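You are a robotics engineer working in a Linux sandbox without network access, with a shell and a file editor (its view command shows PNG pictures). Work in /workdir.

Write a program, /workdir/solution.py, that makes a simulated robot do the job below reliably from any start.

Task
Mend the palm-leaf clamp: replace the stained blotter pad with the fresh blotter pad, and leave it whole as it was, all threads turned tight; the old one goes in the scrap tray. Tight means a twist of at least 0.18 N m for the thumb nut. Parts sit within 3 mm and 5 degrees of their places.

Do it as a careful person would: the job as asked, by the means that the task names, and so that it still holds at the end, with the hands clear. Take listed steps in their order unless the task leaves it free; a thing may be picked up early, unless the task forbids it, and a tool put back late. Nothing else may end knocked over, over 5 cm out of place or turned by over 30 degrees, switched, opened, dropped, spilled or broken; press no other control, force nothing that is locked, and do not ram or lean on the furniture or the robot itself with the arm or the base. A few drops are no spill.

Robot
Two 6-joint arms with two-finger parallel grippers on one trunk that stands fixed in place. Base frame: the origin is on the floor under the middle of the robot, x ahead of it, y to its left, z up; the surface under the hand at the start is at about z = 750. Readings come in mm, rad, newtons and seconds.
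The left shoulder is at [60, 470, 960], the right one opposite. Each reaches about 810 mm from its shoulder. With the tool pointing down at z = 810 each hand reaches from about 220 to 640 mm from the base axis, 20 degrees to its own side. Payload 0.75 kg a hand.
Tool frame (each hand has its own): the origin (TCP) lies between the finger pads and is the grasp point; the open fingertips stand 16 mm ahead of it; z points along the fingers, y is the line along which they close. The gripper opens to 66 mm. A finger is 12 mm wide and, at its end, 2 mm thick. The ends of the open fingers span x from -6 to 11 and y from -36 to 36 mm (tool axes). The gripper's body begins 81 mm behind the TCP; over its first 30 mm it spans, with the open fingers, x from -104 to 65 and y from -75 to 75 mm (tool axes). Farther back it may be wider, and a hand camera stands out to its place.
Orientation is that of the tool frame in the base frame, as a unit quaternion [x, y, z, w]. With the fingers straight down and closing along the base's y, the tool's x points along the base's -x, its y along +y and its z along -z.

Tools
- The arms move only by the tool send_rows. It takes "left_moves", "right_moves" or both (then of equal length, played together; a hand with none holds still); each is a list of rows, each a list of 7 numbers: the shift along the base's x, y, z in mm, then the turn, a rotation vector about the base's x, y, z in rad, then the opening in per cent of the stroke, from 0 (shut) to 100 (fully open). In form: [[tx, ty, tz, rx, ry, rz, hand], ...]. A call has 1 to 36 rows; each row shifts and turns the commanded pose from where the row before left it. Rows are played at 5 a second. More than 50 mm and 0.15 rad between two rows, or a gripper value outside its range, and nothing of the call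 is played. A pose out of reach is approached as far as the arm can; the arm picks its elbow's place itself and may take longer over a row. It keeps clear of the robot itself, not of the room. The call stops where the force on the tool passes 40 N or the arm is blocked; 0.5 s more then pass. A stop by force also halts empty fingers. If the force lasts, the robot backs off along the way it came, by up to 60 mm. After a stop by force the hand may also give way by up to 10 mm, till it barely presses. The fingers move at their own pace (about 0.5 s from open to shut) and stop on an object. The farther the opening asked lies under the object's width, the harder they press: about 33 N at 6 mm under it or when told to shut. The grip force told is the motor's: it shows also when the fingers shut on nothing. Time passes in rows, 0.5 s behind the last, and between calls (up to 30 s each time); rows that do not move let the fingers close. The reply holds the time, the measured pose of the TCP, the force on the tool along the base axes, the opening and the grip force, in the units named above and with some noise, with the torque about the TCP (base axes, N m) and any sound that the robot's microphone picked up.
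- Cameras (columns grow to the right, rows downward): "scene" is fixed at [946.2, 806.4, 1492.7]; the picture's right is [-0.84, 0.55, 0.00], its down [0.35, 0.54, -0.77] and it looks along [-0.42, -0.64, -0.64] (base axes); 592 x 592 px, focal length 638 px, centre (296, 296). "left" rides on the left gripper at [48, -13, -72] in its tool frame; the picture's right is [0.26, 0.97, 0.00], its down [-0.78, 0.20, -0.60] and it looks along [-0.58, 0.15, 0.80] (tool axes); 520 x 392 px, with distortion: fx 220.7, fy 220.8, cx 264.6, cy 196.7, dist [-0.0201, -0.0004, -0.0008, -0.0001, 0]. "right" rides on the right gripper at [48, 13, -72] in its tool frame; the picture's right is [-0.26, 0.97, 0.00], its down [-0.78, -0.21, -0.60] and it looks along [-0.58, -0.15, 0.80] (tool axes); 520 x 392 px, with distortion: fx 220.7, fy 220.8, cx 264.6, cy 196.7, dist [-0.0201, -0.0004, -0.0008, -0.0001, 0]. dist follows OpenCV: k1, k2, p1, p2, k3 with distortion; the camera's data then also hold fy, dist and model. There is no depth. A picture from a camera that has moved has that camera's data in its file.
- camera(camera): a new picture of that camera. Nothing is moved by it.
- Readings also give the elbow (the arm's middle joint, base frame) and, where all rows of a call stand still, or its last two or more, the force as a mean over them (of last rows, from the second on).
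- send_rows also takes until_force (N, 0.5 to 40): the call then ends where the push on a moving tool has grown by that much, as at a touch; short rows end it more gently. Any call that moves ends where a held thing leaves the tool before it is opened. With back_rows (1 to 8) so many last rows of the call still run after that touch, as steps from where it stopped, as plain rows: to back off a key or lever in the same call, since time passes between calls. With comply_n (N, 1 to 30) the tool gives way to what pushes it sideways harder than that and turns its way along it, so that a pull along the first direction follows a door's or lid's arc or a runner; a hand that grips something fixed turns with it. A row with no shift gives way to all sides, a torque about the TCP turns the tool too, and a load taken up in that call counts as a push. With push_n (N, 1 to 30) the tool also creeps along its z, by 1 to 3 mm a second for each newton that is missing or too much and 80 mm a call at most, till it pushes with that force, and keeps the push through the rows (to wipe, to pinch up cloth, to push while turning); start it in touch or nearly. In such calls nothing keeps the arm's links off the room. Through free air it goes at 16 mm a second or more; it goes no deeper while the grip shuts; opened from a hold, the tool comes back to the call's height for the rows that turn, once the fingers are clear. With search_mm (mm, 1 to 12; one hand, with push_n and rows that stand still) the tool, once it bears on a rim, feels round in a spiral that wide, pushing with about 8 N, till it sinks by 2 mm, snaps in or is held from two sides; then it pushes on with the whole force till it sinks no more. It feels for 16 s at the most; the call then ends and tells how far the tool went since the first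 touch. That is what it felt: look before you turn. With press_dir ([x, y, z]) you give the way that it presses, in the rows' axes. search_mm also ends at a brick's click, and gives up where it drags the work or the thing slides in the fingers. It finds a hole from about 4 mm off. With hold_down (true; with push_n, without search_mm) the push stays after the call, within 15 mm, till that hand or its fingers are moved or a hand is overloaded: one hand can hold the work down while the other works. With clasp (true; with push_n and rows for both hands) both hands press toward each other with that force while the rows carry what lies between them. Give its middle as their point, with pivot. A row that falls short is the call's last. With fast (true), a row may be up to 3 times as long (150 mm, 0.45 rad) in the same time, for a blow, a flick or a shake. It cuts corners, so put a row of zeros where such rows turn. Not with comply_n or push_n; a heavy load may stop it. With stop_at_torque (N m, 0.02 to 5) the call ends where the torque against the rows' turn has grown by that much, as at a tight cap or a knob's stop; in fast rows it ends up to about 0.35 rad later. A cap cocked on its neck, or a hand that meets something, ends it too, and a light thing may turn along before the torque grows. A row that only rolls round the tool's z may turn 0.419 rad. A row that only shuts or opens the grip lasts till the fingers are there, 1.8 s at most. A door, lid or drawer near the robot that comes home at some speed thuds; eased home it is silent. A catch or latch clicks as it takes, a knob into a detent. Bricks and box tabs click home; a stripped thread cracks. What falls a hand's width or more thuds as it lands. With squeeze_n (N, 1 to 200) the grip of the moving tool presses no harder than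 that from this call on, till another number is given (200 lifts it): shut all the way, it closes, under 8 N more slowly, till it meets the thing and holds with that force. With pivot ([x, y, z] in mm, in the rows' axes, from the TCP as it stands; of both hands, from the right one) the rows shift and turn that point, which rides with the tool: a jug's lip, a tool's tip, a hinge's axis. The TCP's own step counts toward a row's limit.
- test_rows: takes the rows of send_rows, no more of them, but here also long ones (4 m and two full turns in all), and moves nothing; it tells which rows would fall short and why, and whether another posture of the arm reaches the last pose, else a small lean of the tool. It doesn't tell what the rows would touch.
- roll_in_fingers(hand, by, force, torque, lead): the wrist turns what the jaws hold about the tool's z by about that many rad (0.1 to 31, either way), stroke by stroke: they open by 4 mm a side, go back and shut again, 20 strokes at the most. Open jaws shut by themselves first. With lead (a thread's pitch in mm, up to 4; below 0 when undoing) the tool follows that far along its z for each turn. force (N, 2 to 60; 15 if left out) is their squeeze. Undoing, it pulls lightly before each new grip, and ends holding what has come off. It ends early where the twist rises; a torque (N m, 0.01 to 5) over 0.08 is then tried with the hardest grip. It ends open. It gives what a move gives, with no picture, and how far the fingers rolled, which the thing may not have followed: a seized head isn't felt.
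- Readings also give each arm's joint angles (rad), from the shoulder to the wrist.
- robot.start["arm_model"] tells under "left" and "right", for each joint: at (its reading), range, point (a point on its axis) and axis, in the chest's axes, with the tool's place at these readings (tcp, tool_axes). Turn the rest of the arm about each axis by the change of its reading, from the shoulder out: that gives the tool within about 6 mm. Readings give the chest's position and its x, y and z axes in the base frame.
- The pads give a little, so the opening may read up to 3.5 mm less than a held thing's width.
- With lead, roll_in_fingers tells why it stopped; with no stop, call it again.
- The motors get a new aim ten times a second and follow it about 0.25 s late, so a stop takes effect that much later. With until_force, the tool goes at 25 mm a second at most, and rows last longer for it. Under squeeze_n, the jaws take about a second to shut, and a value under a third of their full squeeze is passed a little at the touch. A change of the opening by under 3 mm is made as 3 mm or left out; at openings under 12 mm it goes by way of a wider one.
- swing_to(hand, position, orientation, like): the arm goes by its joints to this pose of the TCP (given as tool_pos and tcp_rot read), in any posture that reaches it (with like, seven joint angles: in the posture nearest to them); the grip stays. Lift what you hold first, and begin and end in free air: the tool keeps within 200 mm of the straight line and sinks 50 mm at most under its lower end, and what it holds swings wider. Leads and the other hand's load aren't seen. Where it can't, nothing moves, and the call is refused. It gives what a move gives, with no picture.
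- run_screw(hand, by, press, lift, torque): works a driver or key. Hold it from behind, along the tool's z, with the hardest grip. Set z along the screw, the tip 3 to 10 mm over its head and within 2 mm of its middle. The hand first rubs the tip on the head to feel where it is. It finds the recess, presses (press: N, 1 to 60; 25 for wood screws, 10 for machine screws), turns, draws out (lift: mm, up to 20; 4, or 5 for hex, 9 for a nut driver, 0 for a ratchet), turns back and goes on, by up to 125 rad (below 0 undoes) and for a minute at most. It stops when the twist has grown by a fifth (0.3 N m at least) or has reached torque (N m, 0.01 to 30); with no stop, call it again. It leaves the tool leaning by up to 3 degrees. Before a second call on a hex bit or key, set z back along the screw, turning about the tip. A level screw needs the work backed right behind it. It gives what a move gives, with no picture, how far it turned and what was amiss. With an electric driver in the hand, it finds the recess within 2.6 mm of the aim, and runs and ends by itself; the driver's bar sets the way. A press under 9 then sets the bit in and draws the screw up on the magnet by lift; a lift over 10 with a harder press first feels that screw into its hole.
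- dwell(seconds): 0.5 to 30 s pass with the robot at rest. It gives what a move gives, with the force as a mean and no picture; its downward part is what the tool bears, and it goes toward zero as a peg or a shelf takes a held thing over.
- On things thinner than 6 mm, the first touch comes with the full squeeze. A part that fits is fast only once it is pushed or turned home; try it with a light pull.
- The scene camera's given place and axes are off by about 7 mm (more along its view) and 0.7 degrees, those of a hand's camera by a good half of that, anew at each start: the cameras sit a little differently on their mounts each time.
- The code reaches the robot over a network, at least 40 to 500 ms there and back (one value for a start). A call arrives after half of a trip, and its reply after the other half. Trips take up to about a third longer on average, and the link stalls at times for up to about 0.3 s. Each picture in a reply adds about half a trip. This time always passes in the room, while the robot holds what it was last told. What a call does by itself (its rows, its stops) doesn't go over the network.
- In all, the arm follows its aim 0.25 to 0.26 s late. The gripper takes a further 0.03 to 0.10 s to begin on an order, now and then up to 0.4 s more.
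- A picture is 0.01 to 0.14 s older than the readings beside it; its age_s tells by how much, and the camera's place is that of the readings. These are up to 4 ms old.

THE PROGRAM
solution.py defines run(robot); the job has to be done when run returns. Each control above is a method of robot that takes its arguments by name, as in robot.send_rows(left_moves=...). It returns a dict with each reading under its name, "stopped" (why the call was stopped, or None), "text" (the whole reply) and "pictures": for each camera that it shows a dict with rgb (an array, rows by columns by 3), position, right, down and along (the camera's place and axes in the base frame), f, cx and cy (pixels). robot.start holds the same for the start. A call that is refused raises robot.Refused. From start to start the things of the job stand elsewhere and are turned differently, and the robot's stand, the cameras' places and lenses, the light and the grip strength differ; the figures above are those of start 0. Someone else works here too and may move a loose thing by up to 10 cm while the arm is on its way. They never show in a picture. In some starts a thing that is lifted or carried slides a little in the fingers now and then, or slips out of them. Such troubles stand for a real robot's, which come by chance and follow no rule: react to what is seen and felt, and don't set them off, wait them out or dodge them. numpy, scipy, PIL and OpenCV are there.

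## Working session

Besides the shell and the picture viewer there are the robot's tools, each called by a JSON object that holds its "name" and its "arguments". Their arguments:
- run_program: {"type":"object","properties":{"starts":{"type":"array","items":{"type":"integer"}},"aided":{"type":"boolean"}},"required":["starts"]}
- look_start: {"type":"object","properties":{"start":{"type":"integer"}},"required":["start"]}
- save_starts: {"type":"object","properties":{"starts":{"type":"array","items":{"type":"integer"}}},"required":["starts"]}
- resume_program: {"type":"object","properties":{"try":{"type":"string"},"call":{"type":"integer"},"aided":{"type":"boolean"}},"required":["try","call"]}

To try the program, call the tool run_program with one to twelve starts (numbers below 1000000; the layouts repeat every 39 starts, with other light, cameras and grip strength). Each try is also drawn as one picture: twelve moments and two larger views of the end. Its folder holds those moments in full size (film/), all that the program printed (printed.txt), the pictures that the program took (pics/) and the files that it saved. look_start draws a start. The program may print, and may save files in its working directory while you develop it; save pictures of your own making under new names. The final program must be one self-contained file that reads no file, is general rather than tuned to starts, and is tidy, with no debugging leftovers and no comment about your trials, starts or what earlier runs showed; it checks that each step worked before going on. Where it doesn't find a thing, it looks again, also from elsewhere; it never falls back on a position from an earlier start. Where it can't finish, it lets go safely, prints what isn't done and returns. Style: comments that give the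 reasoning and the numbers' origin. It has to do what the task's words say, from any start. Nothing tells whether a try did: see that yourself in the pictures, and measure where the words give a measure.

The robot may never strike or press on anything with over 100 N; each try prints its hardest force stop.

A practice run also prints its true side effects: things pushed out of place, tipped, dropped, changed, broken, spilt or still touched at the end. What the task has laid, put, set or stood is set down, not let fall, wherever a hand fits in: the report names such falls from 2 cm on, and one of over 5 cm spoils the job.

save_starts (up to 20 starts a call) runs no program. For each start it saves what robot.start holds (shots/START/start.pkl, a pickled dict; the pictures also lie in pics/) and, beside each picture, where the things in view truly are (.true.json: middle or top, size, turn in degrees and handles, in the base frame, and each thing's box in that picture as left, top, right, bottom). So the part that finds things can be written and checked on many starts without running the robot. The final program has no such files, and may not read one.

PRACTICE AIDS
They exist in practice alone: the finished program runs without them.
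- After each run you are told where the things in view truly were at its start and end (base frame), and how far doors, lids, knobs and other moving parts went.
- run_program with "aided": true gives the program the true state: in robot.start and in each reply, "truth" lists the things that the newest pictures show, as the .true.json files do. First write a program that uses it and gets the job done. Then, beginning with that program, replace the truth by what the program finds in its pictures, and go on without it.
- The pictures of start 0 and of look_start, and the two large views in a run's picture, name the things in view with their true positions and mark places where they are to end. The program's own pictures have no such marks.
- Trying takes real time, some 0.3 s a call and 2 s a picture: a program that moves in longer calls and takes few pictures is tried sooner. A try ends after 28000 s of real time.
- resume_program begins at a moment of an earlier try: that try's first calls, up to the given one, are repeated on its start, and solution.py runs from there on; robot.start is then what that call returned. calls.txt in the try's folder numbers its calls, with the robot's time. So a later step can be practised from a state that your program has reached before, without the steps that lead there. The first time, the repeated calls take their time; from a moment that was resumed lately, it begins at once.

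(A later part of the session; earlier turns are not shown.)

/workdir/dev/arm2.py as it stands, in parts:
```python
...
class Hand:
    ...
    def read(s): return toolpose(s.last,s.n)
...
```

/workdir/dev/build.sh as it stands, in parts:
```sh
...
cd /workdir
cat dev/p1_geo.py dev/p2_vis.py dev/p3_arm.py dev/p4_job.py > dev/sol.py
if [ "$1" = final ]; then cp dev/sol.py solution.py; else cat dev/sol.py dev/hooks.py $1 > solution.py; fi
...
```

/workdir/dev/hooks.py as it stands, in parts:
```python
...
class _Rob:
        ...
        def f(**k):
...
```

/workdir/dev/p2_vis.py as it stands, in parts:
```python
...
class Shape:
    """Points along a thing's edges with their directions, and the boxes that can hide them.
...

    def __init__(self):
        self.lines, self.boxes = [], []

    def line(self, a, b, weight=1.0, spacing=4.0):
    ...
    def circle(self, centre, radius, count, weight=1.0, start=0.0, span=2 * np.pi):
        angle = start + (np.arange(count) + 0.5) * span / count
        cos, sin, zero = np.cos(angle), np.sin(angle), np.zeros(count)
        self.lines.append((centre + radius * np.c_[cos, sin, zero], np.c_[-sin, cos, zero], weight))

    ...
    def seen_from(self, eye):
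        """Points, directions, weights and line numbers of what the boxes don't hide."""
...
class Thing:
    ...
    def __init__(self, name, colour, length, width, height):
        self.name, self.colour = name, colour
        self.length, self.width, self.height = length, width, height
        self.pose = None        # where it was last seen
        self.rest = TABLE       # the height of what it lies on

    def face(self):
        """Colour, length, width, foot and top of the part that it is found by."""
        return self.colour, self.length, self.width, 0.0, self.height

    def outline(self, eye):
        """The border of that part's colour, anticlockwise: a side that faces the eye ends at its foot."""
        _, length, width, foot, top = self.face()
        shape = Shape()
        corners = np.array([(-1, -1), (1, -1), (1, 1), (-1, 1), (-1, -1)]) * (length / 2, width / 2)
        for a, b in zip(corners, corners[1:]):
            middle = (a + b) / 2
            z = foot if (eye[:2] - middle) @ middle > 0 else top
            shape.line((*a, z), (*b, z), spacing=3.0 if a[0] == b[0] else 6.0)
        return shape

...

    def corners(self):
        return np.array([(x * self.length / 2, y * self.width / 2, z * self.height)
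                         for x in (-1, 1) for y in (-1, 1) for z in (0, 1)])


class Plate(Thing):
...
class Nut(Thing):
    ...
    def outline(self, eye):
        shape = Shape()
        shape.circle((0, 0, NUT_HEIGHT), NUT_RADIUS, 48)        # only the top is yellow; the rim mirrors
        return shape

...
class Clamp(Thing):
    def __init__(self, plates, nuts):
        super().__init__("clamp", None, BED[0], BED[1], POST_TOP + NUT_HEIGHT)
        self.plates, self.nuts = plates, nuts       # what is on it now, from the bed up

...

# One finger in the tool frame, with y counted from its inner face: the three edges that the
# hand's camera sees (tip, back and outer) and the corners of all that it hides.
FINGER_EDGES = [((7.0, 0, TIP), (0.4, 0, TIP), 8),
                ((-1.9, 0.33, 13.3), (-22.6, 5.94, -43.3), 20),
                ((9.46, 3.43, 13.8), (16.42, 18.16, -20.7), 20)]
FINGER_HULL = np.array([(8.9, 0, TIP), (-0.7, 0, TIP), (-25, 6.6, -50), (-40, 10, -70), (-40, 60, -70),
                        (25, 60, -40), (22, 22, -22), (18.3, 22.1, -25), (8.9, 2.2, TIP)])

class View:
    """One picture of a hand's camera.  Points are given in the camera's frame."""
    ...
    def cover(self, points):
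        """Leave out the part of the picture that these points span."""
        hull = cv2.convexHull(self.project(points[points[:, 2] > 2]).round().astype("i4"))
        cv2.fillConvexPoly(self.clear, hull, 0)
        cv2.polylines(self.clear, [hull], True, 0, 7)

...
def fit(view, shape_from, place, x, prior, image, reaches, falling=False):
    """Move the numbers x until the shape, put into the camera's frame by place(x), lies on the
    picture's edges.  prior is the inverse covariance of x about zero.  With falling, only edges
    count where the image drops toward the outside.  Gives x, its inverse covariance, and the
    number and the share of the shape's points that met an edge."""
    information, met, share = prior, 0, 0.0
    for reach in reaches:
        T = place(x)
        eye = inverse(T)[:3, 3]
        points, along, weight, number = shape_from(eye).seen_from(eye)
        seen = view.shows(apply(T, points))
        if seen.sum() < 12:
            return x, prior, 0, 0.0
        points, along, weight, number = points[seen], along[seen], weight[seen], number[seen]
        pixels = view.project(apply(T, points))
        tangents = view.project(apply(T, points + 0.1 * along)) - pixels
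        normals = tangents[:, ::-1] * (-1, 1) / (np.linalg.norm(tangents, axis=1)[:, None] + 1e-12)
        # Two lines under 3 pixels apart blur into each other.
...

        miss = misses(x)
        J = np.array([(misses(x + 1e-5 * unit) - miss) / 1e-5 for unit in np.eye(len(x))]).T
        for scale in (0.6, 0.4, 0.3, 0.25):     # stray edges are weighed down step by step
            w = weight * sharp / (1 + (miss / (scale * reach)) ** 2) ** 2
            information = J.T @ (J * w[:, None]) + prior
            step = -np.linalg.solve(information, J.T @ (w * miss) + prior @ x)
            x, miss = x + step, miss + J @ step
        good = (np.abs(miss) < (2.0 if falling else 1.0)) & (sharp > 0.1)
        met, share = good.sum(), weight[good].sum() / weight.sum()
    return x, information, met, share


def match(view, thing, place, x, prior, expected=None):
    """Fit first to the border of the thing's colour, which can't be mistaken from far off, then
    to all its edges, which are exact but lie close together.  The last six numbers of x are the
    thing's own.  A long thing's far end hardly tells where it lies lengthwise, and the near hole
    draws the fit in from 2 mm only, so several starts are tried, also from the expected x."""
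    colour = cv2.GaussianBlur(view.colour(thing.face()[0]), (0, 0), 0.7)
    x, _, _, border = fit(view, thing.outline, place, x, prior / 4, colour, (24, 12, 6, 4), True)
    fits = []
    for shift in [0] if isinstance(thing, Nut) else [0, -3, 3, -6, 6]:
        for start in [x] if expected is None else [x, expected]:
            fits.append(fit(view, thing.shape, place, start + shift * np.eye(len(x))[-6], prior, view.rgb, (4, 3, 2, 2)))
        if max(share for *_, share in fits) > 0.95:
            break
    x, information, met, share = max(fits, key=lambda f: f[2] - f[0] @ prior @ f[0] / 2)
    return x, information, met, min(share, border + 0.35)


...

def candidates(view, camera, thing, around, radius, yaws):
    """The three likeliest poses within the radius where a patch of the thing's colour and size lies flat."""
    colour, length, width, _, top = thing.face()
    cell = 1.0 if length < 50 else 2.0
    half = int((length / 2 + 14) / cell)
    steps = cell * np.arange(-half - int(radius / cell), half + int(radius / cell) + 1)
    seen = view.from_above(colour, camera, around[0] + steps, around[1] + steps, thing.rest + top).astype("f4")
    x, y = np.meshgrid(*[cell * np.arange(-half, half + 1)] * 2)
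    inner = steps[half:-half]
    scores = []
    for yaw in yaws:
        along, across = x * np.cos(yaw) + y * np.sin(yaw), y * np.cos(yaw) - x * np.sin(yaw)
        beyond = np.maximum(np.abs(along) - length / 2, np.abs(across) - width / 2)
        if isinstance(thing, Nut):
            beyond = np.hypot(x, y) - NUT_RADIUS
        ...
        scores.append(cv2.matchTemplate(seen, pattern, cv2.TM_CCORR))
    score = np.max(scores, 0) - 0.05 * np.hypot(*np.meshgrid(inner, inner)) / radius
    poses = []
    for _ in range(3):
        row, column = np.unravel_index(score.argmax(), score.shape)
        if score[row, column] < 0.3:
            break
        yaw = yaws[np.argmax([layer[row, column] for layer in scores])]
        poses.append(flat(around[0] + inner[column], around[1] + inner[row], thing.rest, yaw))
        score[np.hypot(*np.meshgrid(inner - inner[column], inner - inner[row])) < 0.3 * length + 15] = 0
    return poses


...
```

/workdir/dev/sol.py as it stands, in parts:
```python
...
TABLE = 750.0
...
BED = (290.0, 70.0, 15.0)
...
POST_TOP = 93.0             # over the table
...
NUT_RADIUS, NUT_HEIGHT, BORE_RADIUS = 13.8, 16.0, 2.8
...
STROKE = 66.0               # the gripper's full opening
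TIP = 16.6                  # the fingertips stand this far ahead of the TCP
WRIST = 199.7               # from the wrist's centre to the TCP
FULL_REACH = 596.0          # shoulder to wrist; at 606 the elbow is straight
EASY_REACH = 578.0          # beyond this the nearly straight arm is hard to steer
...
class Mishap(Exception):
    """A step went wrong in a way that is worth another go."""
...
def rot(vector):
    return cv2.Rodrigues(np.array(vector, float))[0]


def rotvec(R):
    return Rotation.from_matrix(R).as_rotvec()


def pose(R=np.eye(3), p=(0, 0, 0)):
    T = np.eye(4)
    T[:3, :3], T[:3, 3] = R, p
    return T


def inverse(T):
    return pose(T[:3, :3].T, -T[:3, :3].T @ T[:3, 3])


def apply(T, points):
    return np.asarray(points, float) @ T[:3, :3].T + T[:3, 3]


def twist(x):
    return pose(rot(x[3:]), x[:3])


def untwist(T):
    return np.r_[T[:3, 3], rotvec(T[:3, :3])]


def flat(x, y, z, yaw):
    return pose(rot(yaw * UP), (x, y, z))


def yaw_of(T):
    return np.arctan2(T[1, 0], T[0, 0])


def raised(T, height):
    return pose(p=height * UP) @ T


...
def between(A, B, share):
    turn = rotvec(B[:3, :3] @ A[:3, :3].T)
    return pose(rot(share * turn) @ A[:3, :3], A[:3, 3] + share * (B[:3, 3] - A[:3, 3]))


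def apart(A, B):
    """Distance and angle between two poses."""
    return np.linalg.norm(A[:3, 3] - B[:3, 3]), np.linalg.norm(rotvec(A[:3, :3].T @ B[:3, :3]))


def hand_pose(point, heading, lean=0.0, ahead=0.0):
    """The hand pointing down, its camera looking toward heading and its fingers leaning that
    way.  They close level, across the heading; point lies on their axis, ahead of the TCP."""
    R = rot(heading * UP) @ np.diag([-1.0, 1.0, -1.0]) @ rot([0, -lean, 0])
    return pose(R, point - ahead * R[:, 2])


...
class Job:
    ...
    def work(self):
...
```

```bash
cd /workdir; cp -r dev /tmp/dev_old; python - <<'E'
s=open('dev/p2_vis.py').read()
def rep(a,b,n=1):
    global s
    assert s.count(a)>=1,a
    s=s.replace(a,b) if n==0 else s.replace(a,b,n)
rep('''    def __init__(self):
        self.lines, self.boxes = [], []
''','''    def __init__(self, tolerance=1.0):
        self.lines, self.boxes = [], []
        self.tolerance = tolerance      # pixels by which an edge may miss and still count as met
''')
rep('''        self.rest = TABLE       # the height of what it lies on
''','''        self.rest = TABLE       # the height of what it lies on
        self.askew = False      # it has fallen, and may lie at any height and tilt
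        self.twin = None        # another thing that looks the same
''')
rep('''        _, length, width, foot, top = self.face()
        shape = Shape()''','''        _, length, width, foot, top = self.face()
        shape = Shape(2.0)''')
rep('''    def outline(self, eye):
        shape = Shape()
        shape.circle((0, 0, NUT_HEIGHT), NUT_RADIUS, 48)        # only the top is yellow; the rim mirrors''','''    def outline(self, eye):
        shape = Shape(1.7)                                      # the rim is knurled
        shape.circle((0, 0, NUT_HEIGHT), NUT_RADIUS, 48)        # only the top is yellow; the rim mirrors''')
rep('''        super().__init__("clamp", None, BED[0], BED[1], POST_TOP + NUT_HEIGHT)''','''        super().__init__("clamp", None, BED[0], BED[1], POST_TOP)''')
rep('''    def face(self):
        plate = self.plates[-1]''','''    def corners(self):
        return super().corners() * (1, 1, 1 + NUT_HEIGHT / POST_TOP * bool(self.nuts))

    def face(self):
        plate = self.plates[-1]''')
rep('''# One finger in the tool frame, with y counted from its inner face: the three edges that the
# hand's camera sees (tip, back and outer) and the corners of all that it hides.
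FINGER_EDGES = [((7.0, 0, TIP), (0.4, 0, TIP), 8),
                ((-1.9, 0.33, 13.3), (-22.6, 5.94, -43.3), 20),
                ((9.46, 3.43, 13.8), (16.42, 18.16, -20.7), 20)]
FINGER_HULL = np.array([(8.9, 0, TIP), (-0.7, 0, TIP), (-25, 6.6, -50), (-40, 10, -70), (-40, 60, -70),
                        (25, 60, -40), (22, 22, -22), (18.3, 22.1, -25), (8.9, 2.2, TIP)])''',
'''# One finger in the tool frame, with x counted from the axis that the hand turns about and y from
# its inner face: the three edges that the hand's camera sees (tip, back and outer) and the
# corners of all that it hides.
FINGER_EDGES = [((5.2, 0, TIP), (-1.4, 0, TIP), 8),
                ((-3.7, 0.33, 13.3), (-24.4, 5.94, -43.3), 20),
                ((7.66, 3.43, 13.8), (14.62, 18.16, -20.7), 20)]
FINGER_HULL = np.array([(7.1, 0, TIP), (-2.5, 0, TIP), (-26.8, 6.6, -50), (-42, 10, -70), (-42, 60, -70),
                        (23, 60, -40), (20, 22, -22), (16.5, 22.1, -25), (7.1, 2.2, TIP)])''')
rep('''        points, along, weight, number = shape_from(eye).seen_from(eye)''','''        shape = shape_from(eye)
        points, along, weight, number = shape.seen_from(eye)''')
rep('''(np.abs(miss) < (2.0 if falling else 1.0))''','''(np.abs(miss) < shape.tolerance)''')
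rep('''    for shift in [0] if isinstance(thing, Nut) else [0, -3, 3, -6, 6]:''','''    for shift in [0] if isinstance(thing, Nut) else [0, -3, 3, -6, 6, -10, 10]:''')
rep('''    return x, information, met, min(share, border + 0.35)''','''    return x, information, met, min(share, border + (0.1 if isinstance(thing, Nut) else 0.35))''')
rep('''def candidates(view, camera, thing, around, radius, yaws):
    """The three likeliest poses within the radius where a patch of the thing's colour and size lies flat."""''','''def candidates(view, camera, thing, rest, around, radius, yaws):
    """The three likeliest poses within the radius where a patch of the thing's colour and size lies flat."""''')
rep('thing.rest + top','rest + top'); rep('around[1] + inner[row], thing.rest, yaw','around[1] + inner[row], rest, yaw')
open('dev/p2_vis.py','w').write(s)
E
cat > dev/p3_arm.py <<'E'

# ---------------------------------------------------------------- one arm

JOINTS = [0, 1, 3, 4, 5, 6]     # the third joint in the readings never moves
BLOCKED = 12.0                  # N upward; friction alone reads up to 5 on the way down


def camera_pose(picture):
    axes = np.array([picture["right"], picture["down"], picture["along"]]).T
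    return pose(Rotation.from_matrix(axes).as_matrix(), picture["position"])


class Lag:
    """What each joint lags behind its command: a sag, which changes with the hand's lever about the
    joint, and friction against its last motion.  A Kalman filter for each joint learns all three."""

    def __init__(self):
        self.numbers = np.array([[0.0, 0.018, 0.006, 0.0, 0.0, 0.0], np.zeros(6),
                                 [0.002, 0.013, 0.007, 0.0035, 0.005, 0.003]]).T
        self.doubt = np.array([np.diag([0.005, 0.02, 0.25 * friction]) ** 2 for friction in self.numbers[:, 2]])

    @staticmethod
    def terms(lever, drag):
        return np.c_[np.ones(6), lever, -drag]

    def at(self, lever, drag):
        return (self.numbers * self.terms(lever, drag)).sum(1)

    def blur(self, distance):
        """What the model leaves out changes by about 0.002 rad over 200 mm."""
        self.doubt[:, 0, 0] += 0.002 ** 2 * (0.1 + distance / 200)

    def learn(self, lever, drag, miss, noise):
        terms = self.terms(lever, drag)
        spread = np.einsum("jab,jb->ja", self.doubt, terms)
        gain = spread / ((spread * terms).sum(1) + noise ** 2)[:, None]
        self.numbers += gain * np.clip(miss, -0.015, 0.015)[:, None]
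        self.doubt -= gain[:, :, None] * spread[:, None, :]


class Arm:
    """Poses given to and by an arm are true ones: its readings, put right by what its camera saw."""

    def __init__(self, robot, name):
        self.robot, self.name = robot, name
        self.side = 1 if name == "left" else -1
        self.heading = -self.side * np.pi / 2       # its camera looks toward the other arm
        self.reply = start = robot.start
        model, chest = start["arm_model"][name], np.array(start["chest position"])
        axes = np.array(model["axis"])[JOINTS]
        self.axes = axes / np.linalg.norm(axes, axis=1)[:, None]
        self.points = np.array(model["point"])[JOINTS] + chest
        self.zero = np.array(model["at"])[JOINTS]
        self.home = pose(Rotation.from_matrix(np.array(model["tool_axes"]).T).as_matrix(), model["tcp"] + chest)
        self.shoulder = self.points[1]
        self.given_mount = self.mount = inverse(self.home) @ camera_pose(start["pictures"][name])
        self.error = np.zeros(6)                    # true joint angles less the read ones
        self.doubt = np.eye(6) * 0.04 ** 2          # their covariance, and that of the pose self.watched
        self.watched = None
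        self.looked_from = self.home
        self.lag = Lag()
        self.drag = np.zeros(6)                     # which way each joint last moved, -1 to 1
        self.command = self.home
        self.adrift = True                          # self.command is only roughly known
        self.opening = STROKE
        self.held, self.hold = None, None           # the thing in the fingers and its pose in the tool frame

    # ---- kinematics

    def forward(self, joints, jacobian=False):
        T, axes, points = np.eye(4), [], []
        for axis, point, angle in zip(self.axes, self.points, joints - self.zero):
            axes.append(T[:3, :3] @ axis)
            points.append(apply(T, point))
            R = rot(axis * angle)
            T = T @ pose(R, point - R @ point)
        T = T @ self.home
        if jacobian:
            return T, np.vstack([np.cross(axes, T[:3, 3] - np.array(points)).T, np.array(axes).T])
        return T

    def lever(self, joints):
        """The hand's level distance from each joint's axis, beyond that at the start, in metres."""
        return (self.forward(joints, True)[1][2] - self.forward(self.zero, True)[1][2]) / 1000

    def stretch(self, T):
        return np.linalg.norm(T[:3, 3] - WRIST * T[:3, 2] - self.shoulder)

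    def solve(self, T, joints, limit=FULL_REACH):
        """Joint angles near the given ones for the pose, which is drawn in if it lies too far out."""
        arm = T[:3, 3] - WRIST * T[:3, 2] - self.shoulder
        T = pose(p=arm * min(0.0, limit / np.linalg.norm(arm) - 1)) @ T
        for _ in range(40):
            now, J = self.forward(joints, True)
            step = np.linalg.solve(J, np.r_[T[:3, 3] - now[:3, 3], rotvec(T[:3, :3] @ now[:3, :3].T)])
            size = np.abs(step).max()
            joints = joints + step * min(1.0, 0.3 / (size + 1e-12))
            if size < 1e-5:
                break
        return joints

    def leaning(self, point, heading, ahead, most=0.7, reach=EASY_REACH):
        """The most upright hand pose at the point that is in easy reach, or None."""
        for lean in np.arange(0, most + 1e-6, 0.002):
            T = hand_pose(point, heading, lean, ahead)
            if self.stretch(T) <= reach:
                return T
        return None

    # ---- readings

    def reading(self):
        turn = Rotation.from_quat(self.reply[self.name + "_tcp_rot"])
        return pose(turn.as_matrix(), self.reply[self.name + "_tool_pos"])

    def read_joints(self, T=None):
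        """The joint readings are rounded to 0.6 mm at the hand, so they are refined from the pose."""
        rounded = np.array(self.reply[self.name + "_joint angles"])[JOINTS]
        return self.solve(self.reading() if T is None else T, rounded, np.inf)

    def joints(self):
        return self.read_joints() + self.error

    def tool(self):
        return self.forward(self.joints())

    def miss(self, T):
        """How far the hand is from the pose: to the side, and upward."""
        x, y, z = self.tool()[:3, 3] - T[:3, 3]
        return np.hypot(x, y), z

    def gap(self):
        return self.reply[self.name + "_finger_gap"]

    def push(self):
        return self.reply[self.name + "_ft_force"][2]

    def torque(self):
        return self.reply[self.name + "_moment"][2]

    def held_pose(self):
        return self.tool() @ self.hold

    def grips(self, thing):
        return thing.width - 4.5 < self.gap() < thing.width + 2     # the pads give up to 3.5 mm

    # ---- motion

    def send(self, poses, **options):
        """Play commanded poses, one row each unless a row would be too long."""
        rows = []
        for T in poses:
            shift, turn = T[:3, 3] - self.command[:3, 3], rotvec(T[:3, :3] @ self.command[:3, :3].T)
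            rolls = np.linalg.norm(shift) < 1.0 and np.linalg.norm(np.cross(turn, T[:3, 2])) < 0.005
            count = int(max(np.linalg.norm(shift) / 48, np.linalg.norm(turn) / (0.41 if rolls else 0.145))) + 1
            # The robot plays a row to 0.1 mm and 0.01 degrees, so the command is tracked in those steps.
            shift, turn = np.round(shift / count, 1), np.radians(np.round(np.degrees(turn / count), 2))
            rows += [[*shift.tolist(), *turn.tolist(), 100 * self.opening / STROKE]] * count
            self.command = pose(rot(count * turn) @ self.command[:3, :3], self.command[:3, 3] + count * shift)
        for first in range(0, len(rows), 36):
            self.reply = self.robot.send_rows(**{self.name + "_moves": rows[first:first + 36]}, **options)
            if self.reply["stopped"]:
                self.command, self.adrift = self.reading(), True
                raise Mishap(f"the {self.name} arm was stopped ({self.reply['stopped']})")

    def lead(self, joints, drag):
        """The command under which the joints come to rest at these true angles."""
        return self.forward(joints - self.error - self.lag.at(self.lever(joints), drag))

    def follow(self, path, noise=None, settle=False):
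        """Go through true joint angles.  With a noise, the way should be free, and the miss at the end
        is learnt from.  To settle, the lead for friction is taken out again, or the joints creep on."""
        start, last, run, poses = self.tool(), self.joints(), np.zeros(6), []
        for joints in path:
            step, last = joints - last, joints
            run = np.where(step * run >= 0, run + step, step)
            self.drag = np.clip(self.drag + step / 0.002, -1, 1)
            poses.append(self.lead(joints, self.drag))
        self.send(poses + [poses[-1], self.lead(last, 0.3 * self.drag)] * settle)
        self.lag.blur(apart(start, self.tool())[0])
        if noise and self.push() > BLOCKED:
            raise Mishap(f"something is in the way of the {self.name} hand")
        if noise and not self.adrift:       # a joint that went under 0.009 rad one way may still be stuck
            self.lag.learn(self.lever(last), self.drag, self.joints() - last, np.where(np.abs(run) > 0.009, noise, 1))
        if settle:
            self.drag *= 0.3

    def path(self, poses, step, joints):
        """Joint angles along straight lines from the given ones through the poses."""
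        path, A = [], self.forward(joints)
        for B in poses:
            distance, angle = apart(A, B)
            count = int(max(distance / step, angle / 0.125)) + 1
            for k in range(1, count + 1):
                joints = self.solve(between(A, B, k / count), joints)
                path.append(joints)
            A = B
        return path

    def move(self, *poses, step=30.0, touch=False):
        self.follow(self.path(poses, step, self.joints()), None if touch else 0.005)

    def rise(self, height, step=5.0):
        self.move(raised(self.tool(), height), step=step, touch=True)

    def come_down(self, T, further=0.0, touch=False):
        """Back off upward, come down to the pose and go further down without a halt.  Every joint
        arrives from the same side each time, so the miss repeats, to 0.002 rad, and can be learnt away."""
        joints = self.solve(T, self.joints())
        rate = np.linalg.solve(self.forward(joints, True)[1], [0, 0, -1.0, 0, 0, 0])
        way = np.where(np.abs(rate) > 4e-4, np.sign(rate), 1.0)
        back = way * np.maximum(12 * np.abs(rate), [0.008, 0.014, 0.014, 0.012, 0.012, 0.012])
        path = [joints - share * back for share in (1.3, 1.3, 1.3, 1.0, 0.7, 0.45, 0.2, 0.0)]
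        if further:
            path += self.path([raised(T, -further)], 3.0, joints)
        self.follow(path, None if touch else 0.002, settle=True)

    def aim(self, T, within):
        """Come down to the pose until the arm hits it."""
        for _ in range(5):
            self.come_down(T)
            aside, above = self.miss(T)
            if aside < within and abs(above) < 1.5:
                break

    def sweep(self, poses):
        """Turn on the spot, from the first pose through the others.  Joints that have nothing to do in
        this are left in the middle of their friction, where they neither creep nor push the work."""
        joints, commands = self.solve(poses[0], self.joints()), []
        for T in poses[1:]:
            before, joints = joints, self.solve(T, joints)
            self.drag = np.sign(joints - before) * (np.abs(joints - before) > 5e-4)
            commands.append(self.lead(joints, self.drag))
        self.send(commands)

    def relax(self):
        """Stop pressing, and stay."""
        self.drag *= 0.3
        self.send([self.lead(self.joints(), self.drag)])

    def swing(self, T):
        """Only a swing, which needs free air, sets the commanded pose to a known one."""
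        joints = self.solve(T, self.joints())
        T = self.lead(joints, np.zeros(6))
        self.reply = self.robot.swing_to(hand=self.name, position=T[:3, 3].tolist(),
                                         orientation=Rotation.from_matrix(T[:3, :3]).as_quat().tolist(),
                                         like=np.insert(joints - self.error, 2, 0.0).tolist())
        if self.reply["stopped"]:
            self.command = self.reading()
            raise Mishap(f"the {self.name} arm was stopped ({self.reply['stopped']})")
        self.command, self.adrift = T, False

    def fingers(self, opening):
        self.opening = float(np.clip(opening, 0, STROKE))
        self.send([self.command])

    def grip(self, thing):
        """Shut on the thing with the full force, which comes 6 mm under its width."""
        self.fingers(thing.width - 11)
        if not self.grips(thing):
            raise Mishap(f"the fingers shut to {self.gap():.1f} mm instead of on the {thing.name}")

    def release(self, thing):
        """Open only a little while the fingers are down among other things."""
        self.relax()
        self.fingers(thing.width + 16)
        self.held = None
        self.rise(45, 10.0)
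        if self.opening < STROKE:
            self.fingers(STROKE)

    # ---- sight

    def view(self, picture=None):
        picture = picture or self.robot.camera(camera=self.name)["pictures"][self.name]
        view = View(picture, self.read_joints(camera_pose(picture) @ inverse(self.given_mount)), self.gap())
        for side in (-1, 1):
            view.cover(apply(inverse(self.mount), (FINGER_HULL + (0, view.gap / 2, 0)) * (1, side, 1)))
        return view

    def camera(self, view):
        return self.forward(view.joints + self.error) @ self.mount

    def expect(self, thing, view, still):
        """The covariance of the joint errors and of the thing's pose, before it is looked for."""
        doubt, nut = np.zeros((12, 12)), isinstance(thing, Nut)
        doubt[:6, :6] = self.doubt[:6, :6]
        height = 25 if thing.askew else 4.0 if nut else 0.1     # a nut's height on its thread is open
        tilt = 0.15 if thing.askew and not nut else 0.001
        doubt[6:, 6:] = np.diag([20, 20, height, tilt, tilt, 0.2]) ** 2
        if still and self.watched is thing.pose:
            doubt = self.doubt.copy()
        elif still:     # the other arm saw it, and this one takes over that arm's measure of the table
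            doubt[6:, 6:] = np.diag([2, 2, 0.1, 0.001, 0.001, 0.01]) ** 2
        # The errors change with the posture, by about 0.001 rad over 100 mm or a quarter turn.
        distance, angle = apart(self.forward(view.joints), self.looked_from)
        doubt[:6, :6] += np.eye(6) * 0.001 ** 2 * (0.2 + distance / 100 + angle / 1.5)
        return doubt

    def locate(self, thing, radius=15.0, turn=0.12, still=False, view=None, around=None):
        """Look for the thing within the radius of where it was.  That it lies flat at a known
        height also tells how the hand truly stands, and if it has lain still since it was
        last seen, so does its shift in the picture: a Kalman filter on joint errors and pose."""
        view = view or self.view()
        if self.held:
            corners = self.held.corners()
            view.cover(apply(inverse(self.mount) @ self.hold, np.linspace(corners[:4], corners[4:], 30).reshape(-1, 3)))
        prior = np.linalg.inv(self.expect(thing, view, still))
        count = 0 if isinstance(thing, Nut) else int(turn / 0.06)
        yaws = (np.pi / 2 if thing.pose is None else yaw_of(thing.pose)) + 0.06 * np.arange(-count, count + 1)
        around = thing.pose[:2, 3] if around is None else around
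        guesses = []
        for rest in TABLE + np.array([0, 30, 60, 90]) if thing.askew else [thing.rest]:
            guesses += candidates(view, self.camera(view), thing, rest, around, radius, yaws)
        for guess in guesses + [thing.pose] * (thing.pose is not None):     # a mostly hidden thing gives no patch
            origin = thing.pose if still else guess

            def place(x):
                return inverse(self.forward(view.joints + self.error + x[:6]) @ self.mount) @ origin @ twist(x[6:])

            x = np.r_[np.zeros(6), untwist(inverse(origin) @ guess)]
            expected = None if thing.pose is None else np.r_[np.zeros(6), untwist(inverse(origin) @ thing.pose)]
            x, information, met, share = match(view, thing, place, x, prior, expected)
            T = origin @ twist(x[6:])
            twin = thing.twin and np.all(np.abs(thing.twin.pose[:3, 3] - T[:3, 3]) < (20, 20, 7))
            if share > 0.72 and met >= 25 and x @ prior @ x < 400 and not twin:
                thing.pose = T if T[2, 2] < np.cos(0.05) else flat(*T[:3, 3], yaw_of(T))
                self.error = self.error + x[:6]
                self.doubt, self.watched = np.linalg.inv(information), thing.pose
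                self.looked_from = self.forward(view.joints)
                return True
        return False

    def check_hold(self):
        """See how the held thing sits in the fingers: it may slide in them, and pitch about the pads.
        Tells whether it was made out."""
        thing = self.held
        if not self.grips(thing):
            raise Mishap(f"the {thing.name} has left the fingers")
        nut = isinstance(thing, Nut)
        prior = np.diag(1 / np.array([6, 6, 2, 0.02, 0.02, 0.001] if nut else [10, 1.5, 3, 0.02, 0.08, 0.015]) ** 2)
        view, pads, fits = self.view(), pose(self.hold[:3, :3], (0, 0, TIP - 4)), []
        for pitch in (0, -0.12, 0.12, -0.25, 0.25):
            def hold(x):
                return pads @ twist(x + (0, 0, 0, 0, pitch, 0)) @ inverse(pads) @ self.hold

            x, _, met, share = match(view, thing, lambda x: inverse(self.mount) @ hold(x), np.zeros(6), prior, np.zeros(6))
            fits.append((share * (met >= 20) - 0.2 * abs(pitch), hold(x)))
            if fits[-1][0] > 0.85:
                break
        share, best = max(fits, key=lambda f: f[0])
        if share > 0.6:
            self.hold = best
        return share > 0.6
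E
```

```text
(no output)
```

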